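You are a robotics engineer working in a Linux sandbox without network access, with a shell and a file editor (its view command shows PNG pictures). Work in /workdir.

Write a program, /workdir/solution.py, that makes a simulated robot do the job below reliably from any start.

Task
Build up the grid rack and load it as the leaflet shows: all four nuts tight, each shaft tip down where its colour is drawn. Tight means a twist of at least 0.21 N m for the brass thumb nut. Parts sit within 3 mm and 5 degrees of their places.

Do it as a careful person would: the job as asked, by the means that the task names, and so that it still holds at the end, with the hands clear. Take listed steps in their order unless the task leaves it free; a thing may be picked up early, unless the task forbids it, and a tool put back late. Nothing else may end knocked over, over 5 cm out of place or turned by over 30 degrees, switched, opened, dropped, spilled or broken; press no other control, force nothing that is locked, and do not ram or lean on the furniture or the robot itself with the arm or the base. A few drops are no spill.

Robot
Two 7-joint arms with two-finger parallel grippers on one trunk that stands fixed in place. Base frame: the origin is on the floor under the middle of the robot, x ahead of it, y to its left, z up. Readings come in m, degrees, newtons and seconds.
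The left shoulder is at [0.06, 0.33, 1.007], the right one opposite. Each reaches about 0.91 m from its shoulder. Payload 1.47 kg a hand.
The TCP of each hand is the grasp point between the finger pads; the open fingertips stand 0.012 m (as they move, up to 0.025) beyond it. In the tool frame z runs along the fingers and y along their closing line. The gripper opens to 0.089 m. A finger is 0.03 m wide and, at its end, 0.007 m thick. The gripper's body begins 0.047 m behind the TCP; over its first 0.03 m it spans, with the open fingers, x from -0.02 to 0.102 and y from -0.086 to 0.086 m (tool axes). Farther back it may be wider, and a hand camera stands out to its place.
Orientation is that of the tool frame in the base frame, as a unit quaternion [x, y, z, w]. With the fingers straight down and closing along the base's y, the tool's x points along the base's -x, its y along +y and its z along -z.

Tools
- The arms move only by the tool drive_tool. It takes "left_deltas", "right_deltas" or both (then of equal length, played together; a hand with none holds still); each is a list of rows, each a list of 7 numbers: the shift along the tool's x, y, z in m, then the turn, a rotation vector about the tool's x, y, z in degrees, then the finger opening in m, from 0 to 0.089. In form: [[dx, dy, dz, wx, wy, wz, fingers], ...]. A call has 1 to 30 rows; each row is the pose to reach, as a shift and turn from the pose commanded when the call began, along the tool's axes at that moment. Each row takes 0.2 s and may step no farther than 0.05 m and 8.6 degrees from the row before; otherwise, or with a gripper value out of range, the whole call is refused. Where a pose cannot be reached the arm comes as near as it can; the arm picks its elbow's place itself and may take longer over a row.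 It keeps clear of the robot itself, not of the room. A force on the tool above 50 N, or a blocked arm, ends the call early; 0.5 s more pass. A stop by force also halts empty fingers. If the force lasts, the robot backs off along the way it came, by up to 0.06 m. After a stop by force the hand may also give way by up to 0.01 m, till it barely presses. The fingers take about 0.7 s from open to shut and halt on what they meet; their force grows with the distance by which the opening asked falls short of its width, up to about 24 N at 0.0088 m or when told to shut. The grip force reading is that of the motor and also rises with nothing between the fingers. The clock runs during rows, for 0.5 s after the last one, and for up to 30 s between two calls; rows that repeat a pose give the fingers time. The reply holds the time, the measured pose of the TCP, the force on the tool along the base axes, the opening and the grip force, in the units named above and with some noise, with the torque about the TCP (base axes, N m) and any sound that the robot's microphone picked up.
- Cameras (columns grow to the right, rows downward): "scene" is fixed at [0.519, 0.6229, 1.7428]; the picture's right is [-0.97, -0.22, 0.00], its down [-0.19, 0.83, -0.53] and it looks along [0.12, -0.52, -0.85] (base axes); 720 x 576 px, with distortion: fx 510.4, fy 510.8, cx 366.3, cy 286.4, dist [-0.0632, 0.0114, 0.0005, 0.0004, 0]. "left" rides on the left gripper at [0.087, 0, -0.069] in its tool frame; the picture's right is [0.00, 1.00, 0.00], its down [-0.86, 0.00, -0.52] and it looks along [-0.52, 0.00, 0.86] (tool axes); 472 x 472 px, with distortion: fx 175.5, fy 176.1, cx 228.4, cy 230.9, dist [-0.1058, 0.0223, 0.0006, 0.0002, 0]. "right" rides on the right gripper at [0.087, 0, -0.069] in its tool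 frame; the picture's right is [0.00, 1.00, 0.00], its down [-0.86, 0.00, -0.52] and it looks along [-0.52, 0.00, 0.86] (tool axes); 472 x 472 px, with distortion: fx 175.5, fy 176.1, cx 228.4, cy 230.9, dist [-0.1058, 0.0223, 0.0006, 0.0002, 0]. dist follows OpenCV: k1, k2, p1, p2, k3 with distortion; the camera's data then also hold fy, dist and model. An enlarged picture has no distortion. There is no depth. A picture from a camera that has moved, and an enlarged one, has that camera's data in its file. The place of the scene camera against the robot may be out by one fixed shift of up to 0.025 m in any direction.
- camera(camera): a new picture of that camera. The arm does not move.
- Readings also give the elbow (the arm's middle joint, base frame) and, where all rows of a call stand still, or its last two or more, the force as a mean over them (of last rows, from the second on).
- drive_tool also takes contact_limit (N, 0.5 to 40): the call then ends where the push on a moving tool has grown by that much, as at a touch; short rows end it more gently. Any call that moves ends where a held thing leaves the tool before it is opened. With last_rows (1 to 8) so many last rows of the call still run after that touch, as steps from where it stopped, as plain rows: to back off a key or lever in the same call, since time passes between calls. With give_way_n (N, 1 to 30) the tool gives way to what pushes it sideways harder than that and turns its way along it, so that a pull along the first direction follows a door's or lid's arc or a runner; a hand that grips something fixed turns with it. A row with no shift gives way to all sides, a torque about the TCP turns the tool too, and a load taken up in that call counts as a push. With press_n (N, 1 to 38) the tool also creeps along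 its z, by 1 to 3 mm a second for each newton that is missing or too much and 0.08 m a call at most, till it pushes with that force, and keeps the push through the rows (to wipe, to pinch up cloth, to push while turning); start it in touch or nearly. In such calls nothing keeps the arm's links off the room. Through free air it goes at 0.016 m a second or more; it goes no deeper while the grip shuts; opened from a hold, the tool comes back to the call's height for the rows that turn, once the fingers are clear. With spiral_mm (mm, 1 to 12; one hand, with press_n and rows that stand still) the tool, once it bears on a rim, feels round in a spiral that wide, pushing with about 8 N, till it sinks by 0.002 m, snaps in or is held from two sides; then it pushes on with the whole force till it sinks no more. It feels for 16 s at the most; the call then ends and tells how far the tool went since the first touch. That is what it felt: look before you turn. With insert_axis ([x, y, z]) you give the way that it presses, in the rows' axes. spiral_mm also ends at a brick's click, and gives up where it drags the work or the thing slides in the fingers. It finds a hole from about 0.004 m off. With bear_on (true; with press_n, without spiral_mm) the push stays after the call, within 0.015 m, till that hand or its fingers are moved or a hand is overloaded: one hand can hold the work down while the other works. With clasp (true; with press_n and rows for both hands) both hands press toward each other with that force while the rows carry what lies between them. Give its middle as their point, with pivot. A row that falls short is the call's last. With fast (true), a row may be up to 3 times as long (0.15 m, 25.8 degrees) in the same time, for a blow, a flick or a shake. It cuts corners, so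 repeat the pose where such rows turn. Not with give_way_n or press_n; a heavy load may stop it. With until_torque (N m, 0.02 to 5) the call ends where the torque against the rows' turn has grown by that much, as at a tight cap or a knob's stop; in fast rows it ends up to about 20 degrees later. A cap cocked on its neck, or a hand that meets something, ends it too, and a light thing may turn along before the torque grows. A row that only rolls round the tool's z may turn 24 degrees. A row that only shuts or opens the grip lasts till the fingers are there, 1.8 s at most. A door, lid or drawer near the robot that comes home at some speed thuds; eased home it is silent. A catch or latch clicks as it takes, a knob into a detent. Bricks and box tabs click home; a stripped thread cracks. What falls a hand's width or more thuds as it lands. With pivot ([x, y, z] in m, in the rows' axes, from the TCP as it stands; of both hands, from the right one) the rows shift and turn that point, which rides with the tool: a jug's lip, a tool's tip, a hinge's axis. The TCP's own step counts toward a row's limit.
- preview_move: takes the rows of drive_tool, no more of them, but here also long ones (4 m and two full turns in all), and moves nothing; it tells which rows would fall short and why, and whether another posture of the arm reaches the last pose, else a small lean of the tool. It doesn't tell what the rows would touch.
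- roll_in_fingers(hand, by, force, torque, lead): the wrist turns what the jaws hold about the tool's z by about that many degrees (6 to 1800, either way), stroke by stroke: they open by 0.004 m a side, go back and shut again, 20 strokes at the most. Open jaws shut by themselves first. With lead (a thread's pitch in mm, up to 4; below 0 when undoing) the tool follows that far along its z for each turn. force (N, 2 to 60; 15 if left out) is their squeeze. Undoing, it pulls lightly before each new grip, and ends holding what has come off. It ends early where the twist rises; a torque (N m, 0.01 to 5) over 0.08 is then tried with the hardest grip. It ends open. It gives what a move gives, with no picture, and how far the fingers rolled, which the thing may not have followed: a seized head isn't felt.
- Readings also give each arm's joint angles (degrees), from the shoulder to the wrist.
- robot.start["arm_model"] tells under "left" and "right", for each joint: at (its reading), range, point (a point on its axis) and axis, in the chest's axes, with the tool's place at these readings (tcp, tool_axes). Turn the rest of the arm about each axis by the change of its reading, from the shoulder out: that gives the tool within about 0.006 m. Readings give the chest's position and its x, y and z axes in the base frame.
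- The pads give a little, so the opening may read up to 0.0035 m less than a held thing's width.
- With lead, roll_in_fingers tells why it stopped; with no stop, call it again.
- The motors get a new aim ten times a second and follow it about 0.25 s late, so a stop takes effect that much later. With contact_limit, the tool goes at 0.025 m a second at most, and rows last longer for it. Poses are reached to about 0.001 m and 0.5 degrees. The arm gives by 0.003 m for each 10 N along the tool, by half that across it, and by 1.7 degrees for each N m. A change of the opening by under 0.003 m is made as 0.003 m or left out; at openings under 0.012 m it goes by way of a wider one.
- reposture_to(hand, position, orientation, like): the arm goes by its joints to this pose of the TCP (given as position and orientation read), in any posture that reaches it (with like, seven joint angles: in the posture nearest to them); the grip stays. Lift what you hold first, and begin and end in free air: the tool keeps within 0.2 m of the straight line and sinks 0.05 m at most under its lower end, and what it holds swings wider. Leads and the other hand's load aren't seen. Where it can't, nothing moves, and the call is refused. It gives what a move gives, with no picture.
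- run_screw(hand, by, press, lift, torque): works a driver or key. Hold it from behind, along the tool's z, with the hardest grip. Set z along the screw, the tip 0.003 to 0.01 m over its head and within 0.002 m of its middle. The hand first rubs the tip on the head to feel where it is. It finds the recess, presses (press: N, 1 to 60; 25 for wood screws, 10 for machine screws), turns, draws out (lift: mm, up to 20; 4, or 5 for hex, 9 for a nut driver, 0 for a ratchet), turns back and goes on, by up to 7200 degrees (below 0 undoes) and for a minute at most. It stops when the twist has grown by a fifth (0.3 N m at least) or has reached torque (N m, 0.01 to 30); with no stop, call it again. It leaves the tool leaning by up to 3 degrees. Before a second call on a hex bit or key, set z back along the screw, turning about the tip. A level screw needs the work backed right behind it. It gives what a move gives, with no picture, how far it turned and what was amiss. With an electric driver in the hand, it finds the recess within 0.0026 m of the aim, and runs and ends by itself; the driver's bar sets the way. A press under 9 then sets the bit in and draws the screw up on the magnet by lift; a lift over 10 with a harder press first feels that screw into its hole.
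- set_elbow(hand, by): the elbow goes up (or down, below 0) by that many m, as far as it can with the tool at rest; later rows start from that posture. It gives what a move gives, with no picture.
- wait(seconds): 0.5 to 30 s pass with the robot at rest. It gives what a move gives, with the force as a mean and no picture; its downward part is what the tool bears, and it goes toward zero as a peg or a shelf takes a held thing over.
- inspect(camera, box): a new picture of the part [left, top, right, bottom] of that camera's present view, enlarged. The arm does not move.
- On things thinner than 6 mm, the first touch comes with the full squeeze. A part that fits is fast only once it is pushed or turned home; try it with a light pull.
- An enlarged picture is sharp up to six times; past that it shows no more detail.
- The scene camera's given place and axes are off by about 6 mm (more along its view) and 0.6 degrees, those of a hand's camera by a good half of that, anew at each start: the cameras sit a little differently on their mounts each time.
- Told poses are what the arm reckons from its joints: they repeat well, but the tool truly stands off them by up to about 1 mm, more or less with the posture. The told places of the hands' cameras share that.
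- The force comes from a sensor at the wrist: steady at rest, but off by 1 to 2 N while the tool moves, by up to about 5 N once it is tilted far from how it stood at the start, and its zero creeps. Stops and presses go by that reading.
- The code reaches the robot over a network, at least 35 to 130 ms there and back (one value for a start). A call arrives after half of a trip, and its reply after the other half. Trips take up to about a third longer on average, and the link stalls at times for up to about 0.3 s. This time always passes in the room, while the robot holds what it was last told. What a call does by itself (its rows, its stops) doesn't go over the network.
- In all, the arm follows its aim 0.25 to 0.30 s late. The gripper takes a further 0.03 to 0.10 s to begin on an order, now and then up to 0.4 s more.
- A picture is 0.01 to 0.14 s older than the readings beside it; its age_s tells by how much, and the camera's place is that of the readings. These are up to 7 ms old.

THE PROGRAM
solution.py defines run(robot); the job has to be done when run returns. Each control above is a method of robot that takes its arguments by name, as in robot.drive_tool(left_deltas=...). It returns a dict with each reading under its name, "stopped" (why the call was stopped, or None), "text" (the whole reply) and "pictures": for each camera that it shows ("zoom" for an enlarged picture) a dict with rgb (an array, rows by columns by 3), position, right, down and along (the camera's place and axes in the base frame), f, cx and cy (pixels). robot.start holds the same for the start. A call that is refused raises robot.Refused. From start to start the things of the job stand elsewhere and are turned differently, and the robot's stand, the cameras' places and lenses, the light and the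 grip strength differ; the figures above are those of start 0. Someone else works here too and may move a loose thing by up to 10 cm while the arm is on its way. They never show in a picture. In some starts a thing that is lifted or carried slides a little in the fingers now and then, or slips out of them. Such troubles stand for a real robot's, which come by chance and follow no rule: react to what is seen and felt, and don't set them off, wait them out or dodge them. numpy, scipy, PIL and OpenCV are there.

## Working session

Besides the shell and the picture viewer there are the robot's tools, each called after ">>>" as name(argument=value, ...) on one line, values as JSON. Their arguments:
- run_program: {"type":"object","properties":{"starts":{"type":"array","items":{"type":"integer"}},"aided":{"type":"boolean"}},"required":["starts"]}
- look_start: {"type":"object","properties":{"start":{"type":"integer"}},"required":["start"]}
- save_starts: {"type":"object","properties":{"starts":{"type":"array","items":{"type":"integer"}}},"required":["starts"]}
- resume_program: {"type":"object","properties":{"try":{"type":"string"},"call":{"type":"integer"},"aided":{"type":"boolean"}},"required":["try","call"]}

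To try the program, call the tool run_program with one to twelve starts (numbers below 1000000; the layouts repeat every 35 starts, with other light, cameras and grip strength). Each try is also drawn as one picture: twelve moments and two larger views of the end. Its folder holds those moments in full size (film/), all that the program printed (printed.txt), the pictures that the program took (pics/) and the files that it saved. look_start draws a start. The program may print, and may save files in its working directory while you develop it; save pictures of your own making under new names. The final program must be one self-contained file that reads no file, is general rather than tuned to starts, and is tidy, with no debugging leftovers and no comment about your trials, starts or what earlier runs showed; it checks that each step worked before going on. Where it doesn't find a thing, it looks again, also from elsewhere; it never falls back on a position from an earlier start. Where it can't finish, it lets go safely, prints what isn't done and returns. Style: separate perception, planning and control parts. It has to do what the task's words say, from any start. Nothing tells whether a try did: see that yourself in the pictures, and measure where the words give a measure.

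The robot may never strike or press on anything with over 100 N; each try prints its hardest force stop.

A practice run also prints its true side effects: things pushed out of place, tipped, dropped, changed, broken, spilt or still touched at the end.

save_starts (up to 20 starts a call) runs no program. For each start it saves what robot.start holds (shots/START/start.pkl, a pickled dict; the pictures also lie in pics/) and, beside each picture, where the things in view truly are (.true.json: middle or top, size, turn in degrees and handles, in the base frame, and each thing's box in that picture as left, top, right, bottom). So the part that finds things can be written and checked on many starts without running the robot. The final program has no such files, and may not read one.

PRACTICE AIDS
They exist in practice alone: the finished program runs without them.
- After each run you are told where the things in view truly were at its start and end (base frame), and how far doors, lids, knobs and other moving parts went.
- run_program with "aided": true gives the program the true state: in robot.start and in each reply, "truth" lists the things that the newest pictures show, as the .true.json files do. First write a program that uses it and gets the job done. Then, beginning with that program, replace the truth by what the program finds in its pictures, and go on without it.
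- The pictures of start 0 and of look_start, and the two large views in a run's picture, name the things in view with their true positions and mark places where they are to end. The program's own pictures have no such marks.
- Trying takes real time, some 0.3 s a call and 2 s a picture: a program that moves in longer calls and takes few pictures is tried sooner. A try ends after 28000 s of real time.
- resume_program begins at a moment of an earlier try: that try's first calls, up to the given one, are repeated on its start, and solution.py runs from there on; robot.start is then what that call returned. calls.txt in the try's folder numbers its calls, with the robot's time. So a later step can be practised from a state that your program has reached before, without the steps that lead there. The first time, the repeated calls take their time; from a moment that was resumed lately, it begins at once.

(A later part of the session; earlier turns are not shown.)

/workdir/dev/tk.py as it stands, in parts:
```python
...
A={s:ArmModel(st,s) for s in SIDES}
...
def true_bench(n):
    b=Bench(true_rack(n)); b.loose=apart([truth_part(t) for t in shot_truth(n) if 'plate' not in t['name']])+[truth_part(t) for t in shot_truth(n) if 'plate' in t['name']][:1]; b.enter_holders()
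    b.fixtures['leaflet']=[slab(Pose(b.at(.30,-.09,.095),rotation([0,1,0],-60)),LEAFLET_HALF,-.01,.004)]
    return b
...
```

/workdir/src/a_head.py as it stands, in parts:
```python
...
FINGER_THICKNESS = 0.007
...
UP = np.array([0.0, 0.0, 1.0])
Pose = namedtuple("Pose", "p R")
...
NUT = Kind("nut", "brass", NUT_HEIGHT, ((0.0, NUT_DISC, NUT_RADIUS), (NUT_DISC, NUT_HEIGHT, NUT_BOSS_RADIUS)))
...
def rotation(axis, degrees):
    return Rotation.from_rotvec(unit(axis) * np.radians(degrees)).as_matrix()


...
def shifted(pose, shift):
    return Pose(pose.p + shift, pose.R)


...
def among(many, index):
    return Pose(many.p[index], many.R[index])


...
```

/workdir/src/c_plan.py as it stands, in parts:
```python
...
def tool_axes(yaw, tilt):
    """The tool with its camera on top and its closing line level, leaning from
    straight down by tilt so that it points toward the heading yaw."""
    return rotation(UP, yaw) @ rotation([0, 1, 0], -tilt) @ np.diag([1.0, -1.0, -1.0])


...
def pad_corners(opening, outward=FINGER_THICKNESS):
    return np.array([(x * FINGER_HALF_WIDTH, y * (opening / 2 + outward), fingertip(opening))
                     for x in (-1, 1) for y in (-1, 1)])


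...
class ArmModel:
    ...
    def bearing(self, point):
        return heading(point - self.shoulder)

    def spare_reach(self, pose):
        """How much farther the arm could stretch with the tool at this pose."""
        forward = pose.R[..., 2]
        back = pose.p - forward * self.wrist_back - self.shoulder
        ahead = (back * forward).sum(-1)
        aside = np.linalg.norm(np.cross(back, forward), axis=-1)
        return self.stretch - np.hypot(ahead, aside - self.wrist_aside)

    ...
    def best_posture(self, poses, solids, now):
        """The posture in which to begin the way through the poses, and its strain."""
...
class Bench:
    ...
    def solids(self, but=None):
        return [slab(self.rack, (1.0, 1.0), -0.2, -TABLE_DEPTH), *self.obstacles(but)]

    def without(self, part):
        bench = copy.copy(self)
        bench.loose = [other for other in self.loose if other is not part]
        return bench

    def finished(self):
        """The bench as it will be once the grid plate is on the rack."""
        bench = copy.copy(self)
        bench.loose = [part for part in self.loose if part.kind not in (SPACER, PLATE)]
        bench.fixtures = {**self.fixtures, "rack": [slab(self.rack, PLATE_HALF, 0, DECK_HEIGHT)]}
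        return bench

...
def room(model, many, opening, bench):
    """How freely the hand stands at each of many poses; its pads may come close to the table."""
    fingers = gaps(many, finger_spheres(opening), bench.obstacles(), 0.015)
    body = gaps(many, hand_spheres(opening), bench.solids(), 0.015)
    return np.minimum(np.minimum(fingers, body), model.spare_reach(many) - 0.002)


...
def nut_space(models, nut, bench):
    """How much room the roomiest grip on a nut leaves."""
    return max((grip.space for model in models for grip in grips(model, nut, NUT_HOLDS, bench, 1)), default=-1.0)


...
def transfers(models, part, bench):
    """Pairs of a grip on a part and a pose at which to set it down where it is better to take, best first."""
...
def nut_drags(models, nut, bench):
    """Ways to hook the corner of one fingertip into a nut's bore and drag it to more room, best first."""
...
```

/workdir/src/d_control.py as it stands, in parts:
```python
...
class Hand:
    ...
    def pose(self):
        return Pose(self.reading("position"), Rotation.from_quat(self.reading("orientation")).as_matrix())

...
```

```bash
cd /workdir; sed -n 330,622p src/b_see.py
```

```text
    if top is None or (kind == NUT and view.share_of("brass", placed(upright(top, 0.0), ring(0.0095))) < 0.5):
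        return None
    return top


def plate_outline(view, pose):
    """The grid plate's edges without those whose wall faces the camera and so shows a second edge."""
    toward = (view.pose.p - pose.p) @ pose.R - PLATE_OUTLINE[:, :3]
    return PLATE_OUTLINE[(toward * np.cross(PLATE_OUTLINE[:, 3:], UP)).sum(1) < 0.08 * toward[:, 2]]


def fit_plate(view, guesses):
    """The frame of the grid plate's top face near the first of the guesses that leads to it, or None."""
    best, least = None, 0.35
    for guess in guesses:
        pose, quality = fit([view], plate_outline, guess, (0.015, 0.015, 0.025, 10, 10, 6), 0.008)
        if quality > least:
            best, least = pose, quality
        if quality > 0.55:
            break
    return best


def find_plate(view, centre, half, rises, slopes=((0, 0),)):
    """The frame of the grid plate's top face, in planes that slope by these angles about x and y."""
    for about_x, about_y in slopes:
        plane = Pose(centre, rotation([1, 0, 0], about_x) @ rotation([0, 1, 0], about_y))
        found = matches(view.within(plane), PLATE_OUTLINE, np.zeros(3), half, 0.004, rises, np.arange(-90, 90, 4))
        pose = fit_plate(view, [compose(plane, pose) for _, pose in found[:2]])
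        if pose is not None:
            return pose
    return None


def find_spacers(view, centre, half):
    """The spacers that stand near centre, with their tops at its height."""
    spacers = []
    for _, pose in matches(view, SPACER_OUTLINE, centre, half, 0.001, least=0.6)[:12]:
        pose, _ = fit([view], SPACER_OUTLINE, pose, (0.005, 0.005, 0, 0, 0, 0), 0.002)
        face, bore = (np.median(view.colours(placed(pose, ring(radius)))[0], axis=0) for radius in (0.0083, 0.0035))
        if face.min() > 0.7 * face.max() and face.min() > 1.5 * bore.max():
            spacers.append(Part(SPACER, pose))
    return apart(spacers)


def find_nuts(view, floor):
    """The nuts that lie flat at the height floor."""
    nuts = []
    for patch in blobs(colour_mask(view.rgb, "brass"), 12):
        spots = view.at_height(patch, floor + NUT_HEIGHT)
        if 0.015 < np.ptp(spots, axis=0).max() < 0.09:
            for _, pose in matches(view, NUT_OUTLINE, spots.mean(0), np.ptp(spots, axis=0)[:2] / 2, 0.001)[:3]:
                pose, quality = fit([view], NUT_OUTLINE, pose, (0.01, 0.01, 0, 0, 0, 0), 0.005)
                if quality > 0.5 and view.share_of("brass", placed(pose, ring(0.0095))) > 0.6:
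                    nuts.append(Part(NUT, pose))
    return apart(nuts)


def sideways(view, pose):
    """In a round part's frame: the camera's place, and unit vectors square to the axis toward it and aside."""
    eye = (view.pose.p - pose.p) @ pose.R
    toward = unit(eye * [1, 1, 0] + [1e-9, 0, 0])
    return eye, toward, np.array([-toward[1], toward[0], 0.0])


def flanks(sight, radius, depths):
    """The two straight borders of a round stretch."""
    eye, toward, aside = sight
    near = min(0.9, radius / (eye @ toward + 1e-9))
    points = radius * (toward * near + np.outer([-1, 1], aside) * np.sqrt(1 - near ** 2))
    points = (points - np.multiply.outer(depths, [UP, UP])).reshape(-1, 3)
    return np.hstack([points, np.tile(UP, (len(points), 1))])


def arc(sight, radius, depth, span=1.0, count=15):
    """The part of a rim that lies on the camera's side, or with a radius below zero on the far side."""
    _, toward, aside = sight
    turn = np.linspace(-span, span, count)[:, None]
    return np.hstack([(toward * np.cos(turn) + aside * np.sin(turn)) * radius - UP * depth,
                      aside * np.cos(turn) - toward * np.sin(turn)])


def head_outline(view, pose):
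    """The borders of the colour on a shaft's cap and band."""
    sight = eye, toward, _ = sideways(view, pose)
    radius = SHAFT_BAND[2]
    rows = [flanks(sight, radius, (0.003, 0.005)), arc(sight, radius, SHAFT_CAP[1])]
    if eye[2] > 0.6 * eye @ toward:
        rows.append(arc(sight, -radius, 0.003, 1.3))
    if abs(eye[2]) < 2 * eye @ toward:
        rows += [flanks(sight, radius, np.linspace(*SHAFT_BAND[:2], 7)[1:-1]),
                 arc(sight, radius, SHAFT_BAND[0]), arc(sight, radius, SHAFT_BAND[1])]
    return np.vstack(rows)


def stem_outline(view, pose):
    """The straight borders of a shaft's steel under its head."""
    sight = sideways(view, pose)
    return np.vstack([flanks(sight, radius, np.arange(top + 0.002, bottom - 0.001, 0.002))
                      for top, bottom, radius in (SHAFT_BODY, SHAFT_NECK, SHAFT_TIP)])


def bush_outline(kind):
    """The outline of a spacer or a nut, as a function of view and pose."""
    _, length, radius = kind.stretches[0]
    top = NUT_OUTLINE if kind == NUT else SPACER_OUTLINE
    bottom = top - [0, 0, kind.length, 0, 0, 0]
    if kind == NUT:
        bottom = np.vstack([ring(radius, z=-length), ring(NUT_BOSS_RADIUS, z=-kind.length, count=24), bottom[36:]])

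    def outline(view, pose):
        sight = eye, toward, _ = sideways(view, pose)
        level_with = eye[2] + np.array([0.0, length])
        rows = [arc(sight, radius, depth, 1.4) for depth, facing in zip((0.0, length), level_with * [1, -1])
                if -3 * eye @ toward < facing <= 0.2 * eye @ toward]
        rows += [face for face, facing in zip((top, bottom), level_with * [1, -1]) if facing > 0.2 * eye @ toward]
        if eye @ toward > 1.25 * radius and (kind == SPACER or abs(level_with.mean()) < 3 * eye @ toward):
            rows.append(flanks(sight, radius, np.linspace(0, length, int(length / 0.003) + 3)[1:-1]))
        elif kind == SPACER and eye[2] > 0:
            far_end = ring(SPACER_BORE_RADIUS, z=-length)
            at_mouth = eye + (far_end[:, :3] - eye) * eye[2] / level_with[1]
            rows.append(far_end[np.linalg.norm(at_mouth, axis=1) < 0.9 * SPACER_BORE_RADIUS])
        return np.vstack(rows)

    return outline


def traced(views, kind):
    """The views as a round part is best traced in them, and its outline there."""
    if kind.colour in SHAFTS:
        return [view.only(kind.colour) for view in views], head_outline
    return views, bush_outline(kind)


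def likeness(view, part):
    """How well the colours in the view suit a round part, up to one."""
    sight = sideways(view, part.pose)

    def share(colour, top, bottom, radius):
        points = np.vstack([arc(sight, radius, depth, 0.9, 5) for depth in np.linspace(top, bottom, 7)[1:-1]])
        return colour_mask(view.colours(placed(part.pose, points)), colour).mean()

    if part.kind.colour not in SHAFTS:
        return share(part.kind.colour, *part.kind.stretches[0][:2], 0.6 * part.kind.stretches[0][2])
    band, cap, waist, body = (share(part.kind.colour, *stretch) for stretch in (SHAFT_BAND, SHAFT_CAP, SHAFT_WAIST, SHAFT_BODY))
    return 0.4 * band + 0.3 * cap + 0.15 * (share("steel", *SHAFT_BODY) + share("steel", *SHAFT_TIP)) - waist - body


def refit(view, part):
    """The part where a close view shows it after a small shift, or None."""
    if part.kind == PLATE:
        pose = fit_plate(view, [part.pose])
        return None if pose is None else Part(PLATE, pose)
    if part.lean < 8:
        top = find_top(view, part.kind, part.pose.p, 0.008)
        return None if top is None else Part(part.kind, Pose(top, part.pose.R))
    freedom = (0, 0.01, 0.01, 15, 0, 0) if abs(part.lean - 90) < 45 else (0.008, 0.008, 0, 0, 0, 0)
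    pose, quality = fit(*traced([view], part.kind), part.pose, freedom, 0.004)
    return Part(part.kind, pose) if quality > 0.3 else None


def find_shafts(view, height):
    """The shafts that lie with their axes near this height."""
    found = []
    for kind in SHAFTS.values():
        for patch in blobs(colour_mask(view.rgb, kind.colour), 20):
            spots = view.at_height(patch, height)
            if not 0.03 < np.ptp(spots, axis=0).max() < 0.08:
                continue
            crossing, sight = spots.mean(0), unit(spots.mean(0) - view.pose.p)
            across = heading(np.linalg.svd(spots - crossing, full_matrices=False)[2][0])
            guesses = []
            for axis in [level(across + side + turn) for side in (-90, 90) for turn in range(-30, 31, 10)]:
                parallax = 0.8 * HEAD_RADIUS * (sight @ axis) / np.linalg.norm(np.cross(sight, axis))
                guesses.append(Part(kind, pointing(crossing + axis * (np.mean(SHAFT_BAND[:2]) - parallax), axis)))
            guess = max(guesses, key=lambda shaft: likeness(view, shaft))
            shaft = refit(view, guess) if likeness(view, guess) > 0.3 else None
            if shaft is not None and likeness(view, shaft) > 0.6:
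                found.append(shaft)
    return apart(sorted(found, key=lambda shaft: -likeness(view, shaft)))


# A place in a view where a part may lie: points along the line of sight, and the depths
# under the part's top face at which that line may meet its axis.
Sighting = namedtuple("Sighting", "line depths")


def sightings(view, kind, centre, radius, table):
    """Where a view may show a round part, however it lies."""
    if kind == SPACER:
        floor, half = np.append(centre[:2], table), (radius, radius)
        tops = matches(view, SPACER_OUTLINE, floor, half, 0.001, (0.08, 0.11, 0.145), least=0.5)
        sides = matches(view, LYING_SPACER_OUTLINE, floor, half, 0.002, (0.015, 0.045), np.arange(0, 180, 3), 0.45)
        spots = [(view.project(pose.p), depths) for found, depths in ((tops, (0.0,)), (sides, (SPACER_LENGTH / 2,)))
                 for _, pose in found[:12]]
    else:
        depths = (NUT_HEIGHT / 3,) if kind == NUT else (np.mean(SHAFT_BAND[:2]), np.mean(SHAFT_CAP[:2]))
        patches = sorted(blobs(colour_mask(view.rgb, kind.colour), 20), key=len, reverse=True)
        spots = [(patch.mean(0), depths) for patch in patches
                 if 0.015 < np.ptp(view.at_height(patch, table), axis=0).max() < 0.15]
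    heights = table + np.arange(0.003, 0.235, 0.003)
    return [Sighting(view.at_height(np.tile(pixel, (len(heights), 1)), heights), depths) for pixel, depths in spots]


def directions(count):
    """Unit vectors spread evenly over all sides, with straight up and straight down among them."""
    return [level(137.508 * k) * np.sqrt(1 - z * z) + UP * z for k, z in enumerate(np.linspace(1, -1, count))]


def edge_support(view, centre):
    """A function that weighs the view's edges for and against an outline at a pose, for each of many shifts."""
    shrink = min(1.0, 1 / (0.0011 * view.scale(centre)))
    field = edge_field(cv2.resize(view.rgb, None, fx=shrink, fy=shrink, interpolation=cv2.INTER_AREA))

    def support(outline, pose, shifts):
        points = placed(pose, outline)
        tangents = view.project(points + outline[:, 3:] @ pose.R.T * 1e-4) - view.project(points)
        doubled = -2 * np.arctan2(tangents[:, 1], tangents[:, 0])
        pixels = ((view.project(points + shifts[:, None]) + 0.5) * shrink - 0.5).astype(np.float32)
        edges = cv2.remap(field, pixels[..., 0], pixels[..., 1], cv2.INTER_LINEAR)
        return (edges[..., 0] @ np.cos(doubled) + edges[..., 1] @ np.sin(doubled)) - 0.25 * len(outline)

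    return support


def best_fit(views, kind, seeds, freedom):
    """The round part that suits the views best, from scored guesses at its pose; or None."""
    tinted, outline = traced(views, kind)
    best, least = None, 0.0
    for _, seed in sorted(seeds, key=lambda seed: -seed[0])[:8]:
        pose, quality = fit(tinted, outline, seed, freedom, 0.003)
        part = Part(kind, pointing(pose.p, pose.R[:, 2]))
        evidence = (quality - 0.3) * sum(len(outline(view, pose)) for view in tinted)
        if quality > 0.45 and evidence > least and max(likeness(view, part) for view in views) > 0.5:
            best, least = part, evidence
    return best


def measure(views, kind, sighting, table):
    """The round part, lying in any way, that views from several sides show at a sighting; or None."""
    tinted, outline = traced(views, kind)
    centre = sighting.line[len(sighting.line) // 5]
    supports = [edge_support(view, centre) for view in tinted]
    seeds = []
    for axis, depth in itertools.product(directions(600 if kind == SPACER else 200), sighting.depths):
        pose = pointing(centre + axis * depth, axis)
        score = sum(support(outline(view, pose), pose, sighting.line - centre) for view, support in zip(tinted, supports))
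        score[sighting.line[:, 2] + min(axis[2] * depth, axis[2] * (depth - kind.length)) < table - 0.005] = -np.inf
        seeds.append((score.max(), shifted(pose, sighting.line[score.argmax()] - centre)))
    best = best_fit(views, kind, seeds, (0.008, 0.008, 0.012, 20, 20, 0))
    return best.reversed() if best is not None and kind == SPACER and best.lean > 90 else best


def find_end_on(view, part):
    """An upright part that the view looks down on, with a spacer's lean from the far end of its bore; or None."""
    top, axis = find_top(view, part.kind, part.pose.p, 0.008, 0.012), part.pose.R[:, 2]
    if top is not None and part.kind == SPACER:
        end = locate(view, BORE_OUTLINE, top - axis * SPACER_LENGTH, 0.005)
        axis = None if end is None else unit(top - end)
    return None if top is None or axis is None else Part(part.kind, pointing(top, axis))


def swung(part, tool, pivot):
    """The frames that a round part takes on as it swings about a pivot between a tool's fingers."""
    closing = tool.R[:, 1]
    across = unit(np.cross(closing, part.pose.R[:, 2]))
    start = Pose(part.pose.p, np.column_stack([across, closing, np.cross(across, closing)]))
    return [turned(start, pivot, closing, swing) for swing in np.arange(-45, 46, 1.5)]


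def best_slides(view, outline, poses, slides):
    """Each pose after the slide that lays the outline best on the view's edges, as (score, pose)."""
    support = edge_support(view, poses[0].p)
    scores = [support(outline(view, pose), pose, slides) for pose in poses]
    return [(score.max(), shifted(pose, slides[score.argmax()])) for pose, score in zip(poses, scores)]


def find_held(view, part, tool):
    """A round part that may have slid and swung between the fingers of a tool, or None."""
    (tinted,), outline = traced([view], part.kind)
    steps = np.arange(-0.018, 0.0181, 0.001)
    slides = np.array(list(itertools.product(steps, (-0.001, 0.0, 0.001), steps))) @ tool.R.T
    seeds = best_slides(tinted, outline, swung(part, tool, tool.p)[::2], slides)
    return best_fit([view], part.kind, seeds, (0.006, 0.003, 0.006, 0, 8, 0))


def find_axis(view, shaft, tool):
    """The axis of a shaft that hangs by its head in a tool's fingers, seen from the side; or None."""
    steps = np.arange(-0.005, 0.0051, 0.0005)
    slides = np.outer(steps, np.cross(tool.R[:, 1], UP))
    _, seed = max(best_slides(view, stem_outline, swung(shaft, tool, shaft.pose.p), slides), key=lambda seed: seed[0])
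    pose, quality = fit([view], stem_outline, seed, (0.003, 0.003, 0, 0, 2, 0), 0.0015)
    return pose.R[:, 2] if quality > 0.35 else None
```

```bash
cd /workdir; cat dev/y.py dev/dbg.py dev/tk.py dev/t7.py; cat dev/mock.py
```

```text
import traceback
def fmt(x):
    if isinstance(x,Part): return '%s%s ax%s'%(x.kind.name[:5],(x.middle*1e3).round(1).tolist(),x.pose.R[:,2].round(3).tolist())
    if isinstance(x,Kind): return x.name
    if isinstance(x,Grip): return 'G(%s %s sp%.1f m%.1f)'%(x.side,fmt(x.pose),x.space*1e3,x.merit)
    if isinstance(x,Pose): return 'P(%s z%s)'%((x.p*1e3).round(1).tolist(),x.R[:,2].round(3).tolist())
    if isinstance(x,np.ndarray): return str((x*1e3).round(1).tolist()) if x.size<=3 else 'arr'
    if isinstance(x,(list,tuple)): return '['+' '.join(fmt(y) for y in x[:6])+']'
    if isinstance(x,(float,np.floating)): return '%.4g'%x
    if isinstance(x,(str,int,type(None),np.bool_)): return str(x)
    return type(x).__name__
DEPTH=[0]
def spy(owner,name,top=False,args=True):
    g=globals(); f=g[name] if owner is None else getattr(owner,name)
    def w(*a,**k):
        if top: dbg('==',name,fmt([x for x in a[1:] if not isinstance(x,list)]))
        DEPTH[0]+=owner is None; t0=time.process_time()
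        try: r=f(*a,**k)
        except Failure as e:
            if top and not getattr(e,'told',0): dbg('!!',name,e); print('!%d'%JOB.link.robot.n,str(e).replace('the ','')[:34]); e.told=1
            raise
        except Exception as e:
            if not getattr(e,'told',0): dbg('!! BUG',traceback.format_exc()); print('BUG',JOB.link.robot.n,name,repr(e)); e.told=1
            raise
        finally: DEPTH[0]-=owner is None
        if DEPTH[0]==0 and not top: dbg('>>',name,fmt([x for x in a if isinstance(x,(Pose,Part,Kind)) or (isinstance(x,np.ndarray) and x.size==3)]) if args else '','->',fmt(r).replace(', ',','),'%.1fs'%(time.process_time()-t0))
        return r
    if owner is None: g[name]=w
    else: setattr(owner,name,w)
def eyed(name):
    f=getattr(Eye,name)
    def w(s,*a):
        v=f(s,*a); n=s.link.robot.n; T=s.link.readings.get('truth') or []
        d=dict(v.__dict__,rgb=cv2.imencode('.png',v.rgb.clip(0,255).astype(np.uint8))[1],told=tuple(v.told),pose=tuple(v.pose),tool=tuple(s.carrier()),truth=T,args=a,rack=tuple(JOB.bench.rack))
        with open('views.pkl','ab') as o: pickle.dump((n,d),o)
        if a and a[1]<.12:
            for t in T:
                if np.linalg.norm(np.array(t['centre'])[:2]-a[0][:2])<.025: dbg('   T',t['name'][-9:],t['centre'],'yaw',t['yaw'],'tilt',t['tilt'],t['foot_top_z'])
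        return v
    setattr(Eye,name,w)
def snap(n):
    b=JOB.bench; P=lambda L:[(p.kind.name,tuple(p.pose)) for p in L]
    with open('bench.pkl','ab') as o: pickle.dump((n,dict(rack=tuple(b.rack),loose=P(b.loose),built=P(b.built),lost=P(b.lost),fix={k:[(tuple(s.frame),s.half) for s in v] for k,v in b.fixtures.items()},joints={s:h.joints for s,h in JOB.hands.items()})),o)
def tweak(): pass
def run(robot):
    global JOB
    for n in 'locate find_top refit measure find_held find_axis find_end_on fit_plate find_plate find_spacers find_nuts find_shafts calibrate turning_axes plate_pitch leaflet_frame handover'.split(): spy(None,n,args=n in('locate','find_top','refit'))
    for n in 'survey install free_nuts drag present restore_plate pick rearrange put_down unload seek tighten pass_shaft insert_shaft centre_shaft review'.split(): spy(Job,n,True)
    for n in 'arrived examine workable'.split(): spy(Job,n,args=False)
    eyed('zoom'); eyed('view')
    for n in 'install','rearrange','seek':
        def mk(f):
            def w(*a): snap(JOB.link.robot.n); return f(*a)
            return w
        setattr(Job,n,mk(getattr(Job,n)))
    import builtins; globals()['print']=lambda *a,**k: builtins.print(*a,**k) if 'file' in k else builtins.print(' '.join(map(str,a))[:400 if 'Traceback' in str(a) or 'line' in str(a) else 70])
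    import os; dbg('cwd',os.getcwd()); tweak()
    JOB=Job(Log(robot))
    try: JOB.work(); print('end',len(JOB.bench.built))
    except Exception: print(traceback.format_exc()[-400:]); dbg(traceback.format_exc())
import time, pickle
from PIL import Image
np.set_printoptions(precision=4, suppress=True, linewidth=200)
LOGF=open('log.txt','w')
def dbg(*a): print(*a,file=LOGF,flush=True)
class Log:
    STD=('time_s','left_position','left_orientation','left_ft_','left_opening','left_grasp','left_joint ','left_elbow','right_position','right_orientation','right_ft_','right_opening','right_grasp','right_joint ','right_elbow','chest ','left joints allow','right joints allow','left_mean','right_mean')
    def __init__(s,r): s.r=r; s.start=r.start; s.Refused=r.Refused; s.n=0; s.f=LOGF
    def __getattr__(s,k):
        f=getattr(s.r,k)
        def g(**kw):
            s.n+=1
            r=f(**kw); x=[l.replace('the force on the tool changed by as much as was asked; the commanded pose now lies on the row\'s line, as far along as the tool got','CONTACT') for l in r['text'].split('\n') if not l.startswith(s.STD)]
            if k in('inspect','camera'): s.f.write('#%d %s %s\n'%(s.n,k,kw)); return r
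            o={a:(len(b) if a.endswith('deltas') else b) for a,b in kw.items() if a not in('position','orientation','like')}
            sd='left' if ('left_deltas' in kw or kw.get('hand')=='left') else 'right' if k!='wait' else getattr(s,'sd','left'); s.sd=sd
            if 'time_s' in r: s.f.write('#%d t%.0f %s %s p%s q%s F%s T%s w%s g%s %s\n'%(s.n,r['time_s'],k,o,r[sd+'_position'],[round(a) for a in r[sd+'_joint angles']],r[sd+'_ft_force'],r[sd+'_ft_torque'],r[sd+'_opening'],r[sd+'_grasp_force'],' | '.join(x))); s.f.flush()
            return r
        return g
def show(h,tag=''):
    dbg(tag,h.side[0],'t',h.link.readings['time_s'],'p',h.pose.p,'q',h.joints.round().astype(int),'F',h.reading('ft_force'),'T',h.reading('ft_torque'),'w',h.opening)
def shot(link,cam,name,box=None):
    p=link.robot.inspect(camera=cam,box=[int(b) for b in box])['pictures']['zoom'] if box is not None else link.robot.camera(camera=cam)['pictures'][cam]
    Image.fromarray(p['rgb']).save(name+'.png'); pickle.dump(p,open(name+'.pkl','wb')); return p
def tru(link,name,cam='scene'):
    return [t for t in link.robot.camera(camera=cam)['truth'] if name in t['name']]
def enter(h,path,boxes):
    q,c=h.model.best_posture(path,boxes,h.joints); dbg('  enter',h.side,None if q is None else q.round(),round(c,1))
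    try: h.reposture(path[0],q)
    except Failure as e:
        dbg('   refused',e); h.move(path[0]); show(h,'cart')
        try: h.reposture(path[0],q)
        except Failure as e: dbg('   refused again',e)
import pickle,time,json,os,glob
from PIL import Image
exec(''.join(open(f).read() for f in sorted(glob.glob('/workdir/src/[a-c]_*.py'))))
np.set_printoptions(precision=4, suppress=True, linewidth=160)
st=pickle.load(open('/workdir/shots/0/start.pkl','rb'))
A={s:ArmModel(st,s) for s in SIDES}
table=[slab(upright([1,0,0.74],0),(2,2),-0.1,0)]
NOB=np.zeros((0,4))
def shot_truth(n):
    seen={}
    for f in glob.glob(f'/workdir/shots/{n}/pics/*true*'):
        T=json.load(open(f)); T=T if isinstance(T,list) else T['things']
        for t in T: seen[(t['name'],tuple(t['centre']))]=t
    return list(seen.values())
def true_rack(n):
    p=[t for t in shot_truth(n%35) if 'plate' in t['name']][0]['centre']; return upright([p[0]-.01,p[1]-.33,.78],0)
def load(f,mount=None):
    d=pickle.load(open(f if f.endswith('pkl') else f+'.pkl','rb')); v=View.__new__(View); v.__dict__.update(d); v.rgb=v.rgb.astype(np.float32); v.told=Pose(*v.told); v.pose=Pose(*v.pose)
    if mount is not None: v.pose=nudged(v.told,mount)
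    return v
S20=[0,1,4,5,8,9,12,15,18,19]
def v20(n,name):
    d=f'/workdir/runs/020_start{n}/'
    def ld(k,m=None):
        v=load(d+k,m); v.centre=v.centre-.5; return v
    side=name.split('_')[0]; f=d+side+'_cal2.pkl'
    if name=='scene': return ld(name)
    if not os.path.exists(f): pickle.dump(calibrate([ld(f'{side}_c{k}') for k in range(6)],true_rack(n))[0],open(f,'wb'))
    return ld(name,pickle.load(open(f,'rb')))
def truth20(n,w): return [t for t in pickle.load(open(f'/workdir/runs/020_start{n}/truth.pkl','rb')) if w in t['name']]
def draw(v,pts,name,k=2):
    im=cv2.resize(v.rgb.clip(0,255).astype(np.uint8),None,fx=k,fy=k,interpolation=cv2.INTER_CUBIC)
    for p in v.project(pts): cv2.circle(im,tuple(int(round(x)) for x in np.clip((p+.5)*k-.5,-99,9999)),1,(0,255,0),-1)
    Image.fromarray(im).save('/workdir/pics/'+name+'.png')
def views(run):
    out={}
    with open(f'/workdir/runs/{run}/views.pkl','rb') as f:
        while True:
            try: n,d=pickle.load(f)
            except EOFError: return out
            out[n]=d
def mkview(d):
    v=View.__new__(View); v.__dict__.update(d); v.rgb=cv2.imdecode(d['rgb'],1).astype(np.float32); v.told=Pose(*v.told); v.pose=Pose(*v.pose); v.tool=Pose(*v.tool); return v
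def rect(v,c,half,step,name,grid=.02):
    im,pts=v.from_above(np.array(c,float),half,step); im=np.clip(np.nan_to_num(im)**.75*4.2,0,255).astype(np.uint8)[::-1,::-1].copy(); pts=pts[::-1,::-1]
    for ax,vals in((0,pts[:,0,0]),(1,pts[0,:,1])):
        for g in np.arange(np.ceil(vals.min()/grid)*grid,vals.max(),grid):
            k=int(np.abs(vals-g).argmin())
            if ax==0: im[k,::6]=(255,255,0); cv2.putText(im,'%d'%round(g*1e3),(0,k),0,.35,(255,255,0))
            else: im[::6,k]=(255,255,0); cv2.putText(im,'%d'%round(g*1e3),(k,10),0,.35,(255,255,0))
    Image.fromarray(im).save('/workdir/pics/'+name+'.png')
KINDS={k.name:k for k in (PLATE,SPACER,NUT,*SHAFTS.values())}
def truth_part(t):
    n=t['name']; c=np.array(t['centre'],float)
    if 'plate' in n: return Part(PLATE,upright(c+UP*.0015,t['yaw']+90))
    k=SPACER if 'spacer' in n else NUT if 'nut' in n else SHAFTS[n.split()[0]]
    ax=UP if t['tilt']<1 else level(t['yaw'])*np.sin(np.radians(t['tilt']))+UP*np.cos(np.radians(t['tilt']))
    return Part(k,pointing(c+ax*k.length/2,ax))
def true_bench(n):
    b=Bench(true_rack(n)); b.loose=apart([truth_part(t) for t in shot_truth(n) if 'plate' not in t['name']])+[truth_part(t) for t in shot_truth(n) if 'plate' in t['name']][:1]; b.enter_holders()
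    b.fixtures['leaflet']=[slab(Pose(b.at(.30,-.09,.095),rotation([0,1,0],-60)),LEAFLET_HALF,-.01,.004)]
    return b
def benches(run):
    out={}
    with open(f'/workdir/runs/{run}/bench.pkl','rb') as f:
        while True:
            try: n,d=pickle.load(f)
            except EOFError: return out
            b=Bench(Pose(*d['rack'])); P=lambda L:[Part(KINDS[k],Pose(*p)) for k,p in L]
            b.loose,b.built,b.lost=P(d['loose']),P(d['built']),P(d['lost']); b.fixtures={k:[Solid(Pose(*f_),h) for f_,h in v] for k,v in d['fix'].items()}; b.joints=d['joints']; out[n]=b
M=list(A.values())
def tsph(op,held=None):
    s=[finger_spheres(op),hand_spheres(op)]
    return np.vstack(s+[part_spheres(held)] if held else s)
import re
_c={}
def balanced(run,V,n):
    side=[m[2] for l in open(f'/workdir/runs/{run}/log.txt') for m in [re.match(r"#(\d+) (?:inspect|camera) \{'camera': '(\w+)'",l)] if m and int(m[1])==n][0]
    if (run,side) not in _c:
        ks=[int(m[1]) for l in open(f'/workdir/runs/{run}/log.txt') for m in [re.match(r"#(\d+) inspect \{'camera': '%s'"%side,l)] if m][:6]
        _c[run,side]=colour_cast([mkview(V[k]) for k in ks],true_rack(int(run.split('start')[1])))
    v=mkview(V[n]); v.rgb=(v.rgb/_c[run,side]).astype(np.float32); return v
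_v20=v20
def v20(n,name):
    v=_v20(n,name); side=name.split('_')[0]
    if (n,side) not in _c: _c[n,side]=colour_cast([_v20(n,f'{side}_c{k}') for k in range(6)],true_rack(n))
    v.rgb=(v.rgb/_c[n,side]).astype(np.float32); return v
exec(open('/workdir/dev/tk.py').read())
V=views('027_start12')
for n in (263,266,269,272,275,278):
    v=mkview(V[n]); T=[t for t in V[n]['truth'] if 'spacer' in t['name'] and t['centre'][2]>.9][0]
    tool=Pose(v.told.p-v.tool.R@CAMERA_IN_TOOL,v.tool.R)
    g=Part(SPACER,compose(tool,inverse(among(SPACER_HOLDS.poses,0)))); t0=time.time(); r=find_held(v,g,tool)
    print(n,T['centre'],T['tilt'],'->',r and (r.middle,round(r.lean,1)),round(time.time()-t0,1))
# kinematic stand-in for the robot: checks planning on true layouts
exec(open('/workdir/dev/tk.py').read())
exec(''.join(open(f).read() for f in sorted(glob.glob('/workdir/src/[d-f]_*.py'))))
import sys
class Mock:
    class Refused(Exception): pass
    def __init__(s,n):
        s.start=pickle.load(open(f'/workdir/shots/{n%20}/start.pkl','rb')); s.m={k:ArmModel(s.start,k) for k in SIDES}
        s.q={k:np.array(s.start[k+'_joint angles'],float) for k in SIDES}; s.w={k:.089 for k in SIDES}; s.t=0; s.worst=[]; s.rep=0; s.width=.028
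    def pose(s,k): t,R,_,_=s.m[k].forward(s.q[k][None]); return Pose(t[0],R[0])
    def reply(s,stopped=None):
        r={'stopped':stopped}
        for k in SIDES: p=s.pose(k); r.update({k+'_position':p.p,k+'_orientation':Rotation.from_matrix(p.R).as_quat(),k+'_joint angles':s.q[k],k+'_opening':s.w[k],k+'_grasp_force':25,k+'_ft_force':np.zeros(3)})
        return r
    def check(s,k,Q,tag):
        h=J.hands[k]; sol=J.bench.solids(); sol=[x for x in sol if not any(x is y for y in J.bench.fixtures.get('giver',[]))]
        sp=np.vstack([hand_spheres(s.w[k])]+([finger_spheres(s.w[k])] if tag!='feel' else []))
        c,r=s.m[k].all_spheres(np.array(Q),sp); g=clearance(c,r,sol)
        o=SIDES[1-SIDES.index(k)]; c2,r2=s.m[o].all_spheres(s.q[o][None],np.vstack([hand_spheres(s.w[o]),finger_spheres(s.w[o])]))
        g2=(np.linalg.norm(c[:,:,None]-c2[0],axis=3)-r[:,None]-r2).min()
        if (g.min()<min(.004,g[0]-.001,g[-1]-.001) or g.min()<-.0015*('shaft' in STEP[0]) or g2<.004): print('   CLOSE',STEP[0],k,tag,'gap %.0f (%.0f..%.0f) other %.0f'%(g.min()*1e3,g[0]*1e3,g[-1]*1e3,g2*1e3),s.pose(k).p.round(3))
        if np.abs(np.array(Q)[:,[2,4]]).max()>125 and STEP[0] not in s.worst: s.worst.append(STEP[0])
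    def drive_tool(s,left_deltas=None,right_deltas=None,**o):
        k='left' if left_deltas else 'right'; rows=left_deltas or right_deltas; p0=s.pose(k); Q=[s.q[k]]; last=np.zeros(6); assert len(rows)<=30
        for r in rows:
            assert np.linalg.norm(r[:3]-last[:3])<.05 and angle_between(*Rotation.from_rotvec([r[3:6],last[3:]],degrees=True).as_matrix())<8.6,(r,last)
            s.t+=max(.2,np.linalg.norm(r[:3]-last[:3])/.025 if 'contact_limit' in o else 0); last=np.array(r[:6])
            q,miss=s.m[k].solve(nudged(p0,np.array([*r[:3],*np.radians(r[3:6])])),s.q[k][None],8); s.q[k]=q[0]; Q.append(q[0])
        s.w[k]=rows[-1][6] or (s.width if s.w[k]>.03 or J.hands[k].held else s.w[k]); s.t+=.6
        s.check(k,Q,'feel' if o else 'move')
        if 'until_torque' in o: 
            return s.reply('torque')
        return s.reply()
    def reposture_to(s,hand,position,orientation,like):
        s.check(hand,np.linspace(s.q[hand],like,20),'swing'); s.q[hand]=np.array(like); s.t+=5; s.rep+=1; return s.reply()
class V:
    def zoom(s,*a): return None
    def view(s): return None
STEP=['']
def refit(v,p): return p
def find_top(v,k,g,*a): return g.copy()
def locate(v,o,g,*a): return g.copy()
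def fit_plate(v,g): return g[0]
def find_held(v,p,t): return p
def find_axis(v,p,t): return p.pose.R[:,2]
def find_end_on(v,p): return p
def main(n,tweak=None):
    global J
    R=Mock(n); J=Job(R); J.link.readings.update(R.reply()); J.eyes={k:V() for k in J.eyes}
    for h in J.hands.values(): h.aim=h.pose
    J.bench.__dict__.update(true_bench(n).__dict__); J.colours='red blue blue red blue red'.split(); J.racks={k:J.bench.rack for k in SIDES}
    def seek(kind,near):
        if not J.bench.lost: return False
        p=J.bench.lost[-1]; J.look(J.side_of(near),near,.1)
        for sw,sl in MEASURING_VIEWS: J.look(J.side_of(near),np.append(near[:2],.78),.1,sw,sl)
        q=shifted(p.pose,DRAG.pop()) if DRAG else shifted(p.pose,UP*.004)
        print('   found',kind.name,(q.p-J.bench.rack.p).round(3),'lean',round(p.lean)); J.bench.loose.insert(0,Part(kind,pointing(q.p,q.R[:,2]))); return True
    J.seek=seek; DRAG=[]
    global nut_drags
    nd=ND
    def nut_drags(*a):
        d=nd(*a); DRAG.extend([x.shift for x in d[:1]]); print('   drag',[(x.side,x.shift.round(3)) for x in d[:1]]); return d
    so=Hand.shut_on
    def shut(h,w): R.width=w; h.fingers(0.0); R.w[h.side]=w; J.link.readings.update(R.reply()); return True
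    Hand.shut_on=shut
    if tweak: tweak(J)
    t0=time.time(); print('start',n,J.bench.rack.p); sides=''
    pk=J.pick
    def pick(p,g,w):
        nonlocal sides; sides+=g.side[0]; return pk(p,g,w)
    J.pick=pick
    for k,(name,step,args) in enumerate(J.steps()):
        STEP[0]=name.replace(' ','_')
        if k==0: continue
        if 'tighten' in name:
            pl=args[0]; sd='left' if pl[1]>0 else 'right'
            if turning_axes(J.hands[sd].model,J.bench.at(*pl[:2],DECK_HEIGHT+.003),J.bench) is None: print('   no turning axes',pl)
            continue
        def st(*a):
            try: return step(*a)
            except Failure as e: print('   !',STEP[0],e); raise
        try: J.persist(st,*args)
        except Failure as e: print('   GAVE UP'); break
    print('   done t=%.0f repostures %d flipped %s picks %s cpu %.0f'%(R.t,R.rep,R.worst,sides,time.time()-t0))
ND=nut_drags
if __name__=='__main__':
    for n in map(int,sys.argv[1:]): main(n)
```

```bash
cd /workdir; cat > dev/t8.py <<'E'
exec(open('/workdir/dev/tk.py').read())
for n in (4,12,18,19,1):
    b=true_bench(n); f=b.finished()
    for nut in b.loose:
        if nut.kind==NUT and nut.pose.p[0]>b.rack.p[0]:
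            print(n,b.rack.p,(nut.pose.p-b.rack.p).round(3),'space now %.1f fin %.1f'%(nut_space(M,nut,b)*1e3,nut_space(M,nut,f)*1e3))
            if nut_space(M,nut,f)<.004:
                t0=time.time(); T=transfers(M,nut,b); D=nut_drags(M,nut,b); print('   transfers',len(T),'drags',len(D),[(d.side,d.opening,d.shift.round(3),round(d.merit,4)) for d in D[:2]],time.time()-t0)
E
python3 dev/t8.py
```

```text
4 [0.72 0.08 0.78] [ 0.11   0.022 -0.025] space now -1.1 fin -43.8
   transfers 0 drags 37 [('left', 0.02, array([0.02, 0.  , 0.  ]), np.float64(0.0142)), ('left', 0.02, array([0.019, 0.007, 0.   ]), np.float64(0.0142))] 14.404613018035889
12 [0.72 0.08 0.78] [ 0.147  0.119 -0.026] space now 1.0 fin -5.8
   transfers 0 drags 26 [('left', 0.085, array([-0.007,  0.039,  0.   ]), np.float64(0.0175)), ('left', 0.085, array([0.007, 0.039, 0.   ]), np.float64(0.0171))] 17.843831300735474
18 [0.72 0.03 0.78] [ 0.11   0.1   -0.025] space now -10.5 fin -15.4
   transfers 0 drags 0 [] 1.2516546249389648
18 [0.72 0.03 0.78] [ 0.076 -0.294 -0.026] space now 15.0 fin 15.0
19 [0.72 0.08 0.78] [ 0.143  0.021 -0.026] space now 13.5 fin -32.6
   transfers 6 drags 0 [] 18.66362953186035
19 [0.72 0.08 0.78] [ 0.163 -0.196 -0.026] space now 13.3 fin 13.3
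1 [ 0.77 -0.02  0.78] [ 0.118 -0.206 -0.026] space now 7.9 fin 5.0
```

```bash
cd /workdir; diff <(sed -n '/^def hand_spheres/,/^def pad_corners/p' old/src_027/c_plan.py) <(sed -n '/^def hand_spheres/,/^def pad_corners/p' src/c_plan.py); grep -n "drag" runs/027_start18/log.txt | head; grep -n "57\.\|stop" runs/027_start18/log.txt | head -5 | cut -c1-400; cat > /tmp/all.py <<'E'
exec(open('/workdir/dev/tk.py').read())
for n in range(20):
    b=true_bench(n)
    print(n,b.rack.p[:2].round(2),[tuple(((p.pose.p-b.rack.p)[:2]*1e3).round().astype(int).tolist()) for p in b.loose if p.kind==NUT])
E
python3 /tmp/all.py
```

```text
4c4
<     middle = [(0.090, 0, -0.073, 0.022), (0.060, 0, -0.095, 0.012), (-0.046, 0, -0.094, 0.022), (-0.046, 0, -0.115, 0.022),
---
>     middle = [(0.090, 0, -0.073, 0.022), (0.060, 0, -0.095, 0.014), (0.040, 0, -0.098, 0.014), (-0.046, 0, -0.094, 0.022), (-0.046, 0, -0.115, 0.022),
9c9
<     housing = [(x, y, -0.059, 0.012) for x in (-0.011, 0.011) for y in (0.02, 0.04)]
---
>     housing = [(x, y, -0.058, 0.013) for x in (-0.011, 0.011) for y in (0.005, 0.015, 0.027, 0.04)]
61:== drag [nut[829.7, 130.6, 746.7] ax[0.0, 0.0, 1.0]]
65:!! drag the left hand did not get where it was sent (stopped in row 8 (left hand): the force on the tool passed its limit at 50 N (the readings are from after the stop); the commanded pose is now the measured one)
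70:== drag [nut[829.7, 130.6, 746.7] ax[0.0, 0.0, 1.0]]
72:!! drag the left hand did not get where it was sent (stopped in row 4 (left hand): the force on the tool passed its limit at 50 N (the readings are from after the stop); the commanded pose is now the measured one)
77:== drag [nut[829.7, 130.6, 746.7] ax[0.0, 0.0, 1.0]]
79:!! drag the left hand did not get where it was sent (stopped in row 4 (left hand): the force on the tool passed its limit at 50 N (the readings are from after the stop); the commanded pose is now the measured one)
84:== drag [nut[829.7, 130.6, 746.7] ax[0.0, 0.0, 1.0]]
86:!! drag the left hand did not get where it was sent (stopped in row 5 (left hand): the force on the tool passed its limit at 54 N (the readings are from after the stop); the commanded pose is now the measured one)
91:== drag [nut[829.7, 130.6, 746.7] ax[0.0, 0.0, 1.0]]
93:!! drag the left hand did not get where it was sent (stopped in row 6 (left hand): the force on the tool passed its limit at 57 N (the readings are from after the stop); the commanded pose is now the measured one)
64:#48 t94 drive_tool {'left_deltas': 11} p[0.799, 0.1196, 0.8697] q[-10, 63, 25, 61, 54, 53, -79] F[-3.0, 2.4, 3.3] T[0.06, -0.13, 0.22] w0.0848 g0.1 stops so far: 1, the hardest at 50 N | stopped in row 8 (left hand): the force on the tool passed its limit at 50 N (the readings are from after the stop); the commanded pose is now the measured one
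65:!! drag the left hand did not get where it was sent (stopped in row 8 (left hand): the force on the tool passed its limit at 50 N (the readings are from after the stop); the commanded pose is now the measured one)
66:#49 t97 drive_tool {'left_deltas': 9} p[0.799, 0.1194, 0.9293] q[-11, 57, 25, 62, 53, 55, -74] F[-1.8, 1.7, 0.8] T[0.01, -0.09, 0.19] w0.0848 g0.1 stops so far: 1, the hardest at 50 N
71:#50 t105 drive_tool {'left_deltas': 7} p[0.7986, 0.1206, 0.8679] q[-11, 63, 26, 62, 54, 53, -79] F[-2.7, 2.5, 0.9] T[0.0, -0.12, 0.22] w0.0848 g0.0 stops so far: 2, the hardest at 50 N | stopped in row 4 (left hand): the force on the tool passed its limit at 50 N (the readings are from after the stop); the commanded pose is now the measured one
72:!! drag the left hand did not get where it was sent (stopped in row 4 (left hand): the force on the tool passed its limit at 50 N (the readings are from after the stop); the commanded pose is now the measured one)
0 [0.72 0.08] [(-159, 120), (-137, 67), (-170, -84), (99, -249)]
1 [ 0.77 -0.02] [(-180, 216), (-167, -27), (-157, -142), (118, -206)]
2 [0.72 0.08] [(-140, -25), (-157, 119), (-137, 170), (-148, -106)]
3 [0.72 0.08] [(-144, 97), (-157, -85), (-127, -28), (-147, -165)]
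4 [0.72 0.08] [(-116, -161), (-166, 39), (110, 22), (-142, -104)]
5 [0.72 0.03] [(-150, 93), (-73, 205), (-139, -9), (-126, -70)]
6 [0.72 0.08] [(-150, -38), (-156, -98), (-149, -162), (-180, -259)]
7 [0.72 0.03] [(-144, 99), (-154, -111), (-169, 6), (-134, 162)]
8 [ 0.72 -0.02] [(-132, -97), (-159, -152), (-174, 129), (76, -229)]
9 [0.77 0.08] [(-172, 133), (-14, 218), (-142, -127), (-124, 21)]
10 [0.72 0.03] [(-108, -50), (-153, 35), (-165, -134), (-180, -28)]
11 [0.72 0.08] [(-118, -107), (-118, 41), (134, -182), (-148, -52)]
12 [0.72 0.08] [(147, 119), (-148, 16), (-174, 155), (-151, -146)]
13 [0.72 0.03] [(-141, 94), (-176, 170), (-139, 19), (-149, -153)]
14 [0.72 0.08] [(-157, -13), (-156, 50), (-175, -83), (139, -257)]
15 [0.72 0.13] [(-198, 184), (-144, -41), (-141, 60), (-178, -161)]
16 [0.72 0.13] [(-158, 29), (99, 226), (-170, -91), (-113, -40)]
17 [0.72 0.08] [(-141, 41), (-160, 160), (-155, -6), (-124, -135)]
18 [0.72 0.03] [(-152, 98), (-148, 40), (110, 100), (76, -294)]
19 [0.72 0.08] [(143, 21), (-156, 7), (-122, -69), (163, -196)]
```

```bash
cd /workdir; cat > dev/t9.py <<'E'
exec(open('/workdir/dev/tk.py').read())
import sys
par=np.array(list(itertools.product(range(-120,121,10),range(15,81,5),range(-90,91,15))))
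AX=np.array([tool_axes(s,t)@rotation(UP,r) for s,t,r in par])
def study(b,nut,top=5):
    b=b.without(nut); bore=nut.pose.p; out=[]
    for m in M:
        for op in (0.0,.02,.05,.085):
            axes=rotation(UP,m.bearing(bore))@AX
            hooks=pad_corners(op,FINGER_THICKNESS/2)@axes.transpose(0,2,1)
            P=Pose(bore-hooks[np.arange(len(hooks)),hooks[:,:,2].argmin(1)],axes)
            k=np.nonzero(m.spare_reach(P)>.005)[0]
            if not len(k): continue
            P=among(P,k); sp=np.min([room(m,shifted(P,UP*r),op,b) for r in (-.003,.03)],axis=0)
            out+=[(sp[j],m.side,op,par[k[j]],among(P,j)) for j in np.argsort(-sp)[:30]]
    out.sort(key=lambda o:-o[0]); return out
if __name__=='__main__':
  for n,i in((18,(110,100)),(4,(110,22)),(12,(147,119)),(19,(143,21))):
    b=true_bench(n); nut=[p for p in b.loose if p.kind==NUT and abs((p.pose.p-b.rack.p)[1]*1e3-i[1])<3][0]
    o=study(b,nut); print(n)
    for sp,sd,op,pr,P in o[:14]: print('  ',round(sp*1e3,1),sd,op,pr,round(A[sd].best_posture([shifted(P,UP*.03),P],b.solids(),A[sd].zero)[1],1))
E
python3 dev/t9.py
```

```text
18
   15.0 left 0.0 [-30  25  75] 1.0
   15.0 left 0.0 [50 45 45] 2.6
   15.0 left 0.0 [-10  20  90] 0.4
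   15.0 left 0.0 [-10  20  75] 0.4
   15.0 left 0.0 [-10  20  60] 0.4
   15.0 left 0.0 [-10  20  45] 0.4
   15.0 left 0.0 [-30  30  30] 1.3
   15.0 left 0.0 [-30  30  15] 1.3
   15.0 left 0.0 [-30  30   0] 1.3
   15.0 left 0.0 [-30  30 -15] 1.3
   15.0 left 0.0 [-30  30 -75] 1.3
   15.0 left 0.0 [-30  25  90] 1.1
   15.0 left 0.0 [50 45 60] 2.5
   15.0 left 0.0 [-30  25  60] 0.8
4
   8.1 left 0.05 [-30  30 -45] 2.5
   7.6 left 0.02 [-10  25 -30] 1.2
   7.6 left 0.0 [-10  25 -30] 1.7
   7.4 left 0.0 [-10  25 -45] 1.9
   6.9 left 0.02 [-10  25  15] 1.5
   6.9 left 0.0 [-10  25  15] 1.6
   6.8 left 0.0 [  0  25 -15] 1.3
   6.8 left 0.02 [  0  25 -15] 0.9
   6.7 left 0.0 [-10  25 -15] 1.6
   6.7 left 0.0 [  0  25 -30] 1.4
   6.7 left 0.02 [  0  25 -30] 0.9
   6.7 left 0.02 [-10  25 -45] 1.3
   6.6 left 0.0 [-20  25  15] 1.6
   6.4 left 0.0 [ 0 25 15] 1.3
12
   14.2 left 0.02 [-40  45 -60] 0.6
   13.9 left 0.02 [-40  50 -60] 1.4
   13.4 left 0.0 [-40  45 -60] 0.8
   12.8 left 0.0 [-40  45 -45] 0.7
   11.2 left 0.0 [-50  45  75] 2.2
   11.1 left 0.0 [-40  50 -45] 1.7
   10.7 left 0.05 [-50  60 -60] 4.3
   10.1 left 0.02 [-50  50  75] 3.7
   9.5 left 0.02 [-50  60 -45] 5.7
   9.4 left 0.05 [-40  55 -60] 1.8
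   9.2 left 0.0 [-40  55 -45] 3.3
   9.0 left 0.05 [-40  50 -60] 0.9
   8.9 left 0.085 [-50  60 -60] 2.9
   8.8 left 0.0 [-30  45 -60] 1.4
19
   15.0 left 0.0 [ 10  40 -15] inf
   15.0 left 0.0 [10 40  0] inf
   15.0 left 0.0 [20 40  0] 4.1
   15.0 left 0.0 [20 40 15] 4.5
   15.0 left 0.0 [ 0 40  0] inf
   15.0 left 0.0 [  0  40 -15] inf
   15.0 left 0.02 [ 0 40  0] inf
   15.0 left 0.02 [  0  40 -15] inf
   15.0 left 0.02 [  0  40 -30] inf
   15.0 left 0.02 [ 10  40 -15] inf
   15.0 left 0.02 [10 40  0] inf
   15.0 left 0.02 [20 40 15] 5.8
   15.0 left 0.02 [10 40 15] inf
   15.0 left 0.05 [  0  40 -30] inf
```

```bash
cd /workdir; sed -i 's/abs((p.pose.p-b.rack.p)\[1\]\*1e3-i\[1\])<3/np.abs((p.pose.p-b.rack.p)[:2]*1e3-i).max()<3/; s/((18,(110,100)),(4,(110,22)),(12,(147,119)),(19,(143,21)))/((18,(110,100)),)/; s/o\[:14\]/o[:30]/' dev/t9.py; python3 dev/t9.py
```

```text
18
   6.1 left 0.085 [-60  75 -45] inf
   5.3 left 0.0 [-50  45 -90] 0.7
   5.3 left 0.02 [-50  45 -90] 0.8
   5.1 left 0.05 [-50  50 -90] 0.9
   4.5 left 0.0 [-50  40 -90] 1.4
   3.5 left 0.085 [-50  55 -90] 1.9
   3.1 left 0.05 [-50  45 -90] 2.1
   2.8 left 0.02 [-50  50 -90] 1.1
   2.1 left 0.085 [-50  70 -30] inf
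   2.0 left 0.085 [-60  70 -30] 7.2
   1.9 left 0.085 [70 45 15] 1.7
   1.8 left 0.085 [10 25  0] 4.9
   1.8 left 0.02 [-50  55 -90] 2.6
   1.2 left 0.0 [-50  50 -90] 1.6
   1.1 left 0.0 [-50  40 -75] 1.4
   0.9 left 0.0 [-50  45 -75] 0.6
   0.4 left 0.085 [-50  70 -90] 7.9
   0.4 left 0.05 [-50  65 -90] 6.1
   0.3 left 0.02 [-50  60 -75] 4.5
   0.2 left 0.0 [-50  50 -75] 1.4
   0.1 left 0.0 [-50  55 -75] 3.2
   0.1 left 0.085 [70 50 15] 1.6
   -0.0 left 0.085 [10 30  0] inf
   -0.0 left 0.0 [-40  35 -90] 0.4
   -0.2 left 0.0 [ 50  40 -15] 2.2
   -0.2 left 0.02 [ 50  40 -15] 2.0
   -0.3 left 0.085 [-40  70 -90] 7.0
   -0.4 left 0.085 [60 50 15] 2.8
   -0.5 left 0.0 [-40  40 -90] 0.5
   -0.5 left 0.02 [-40  40 -90] 0.5
```

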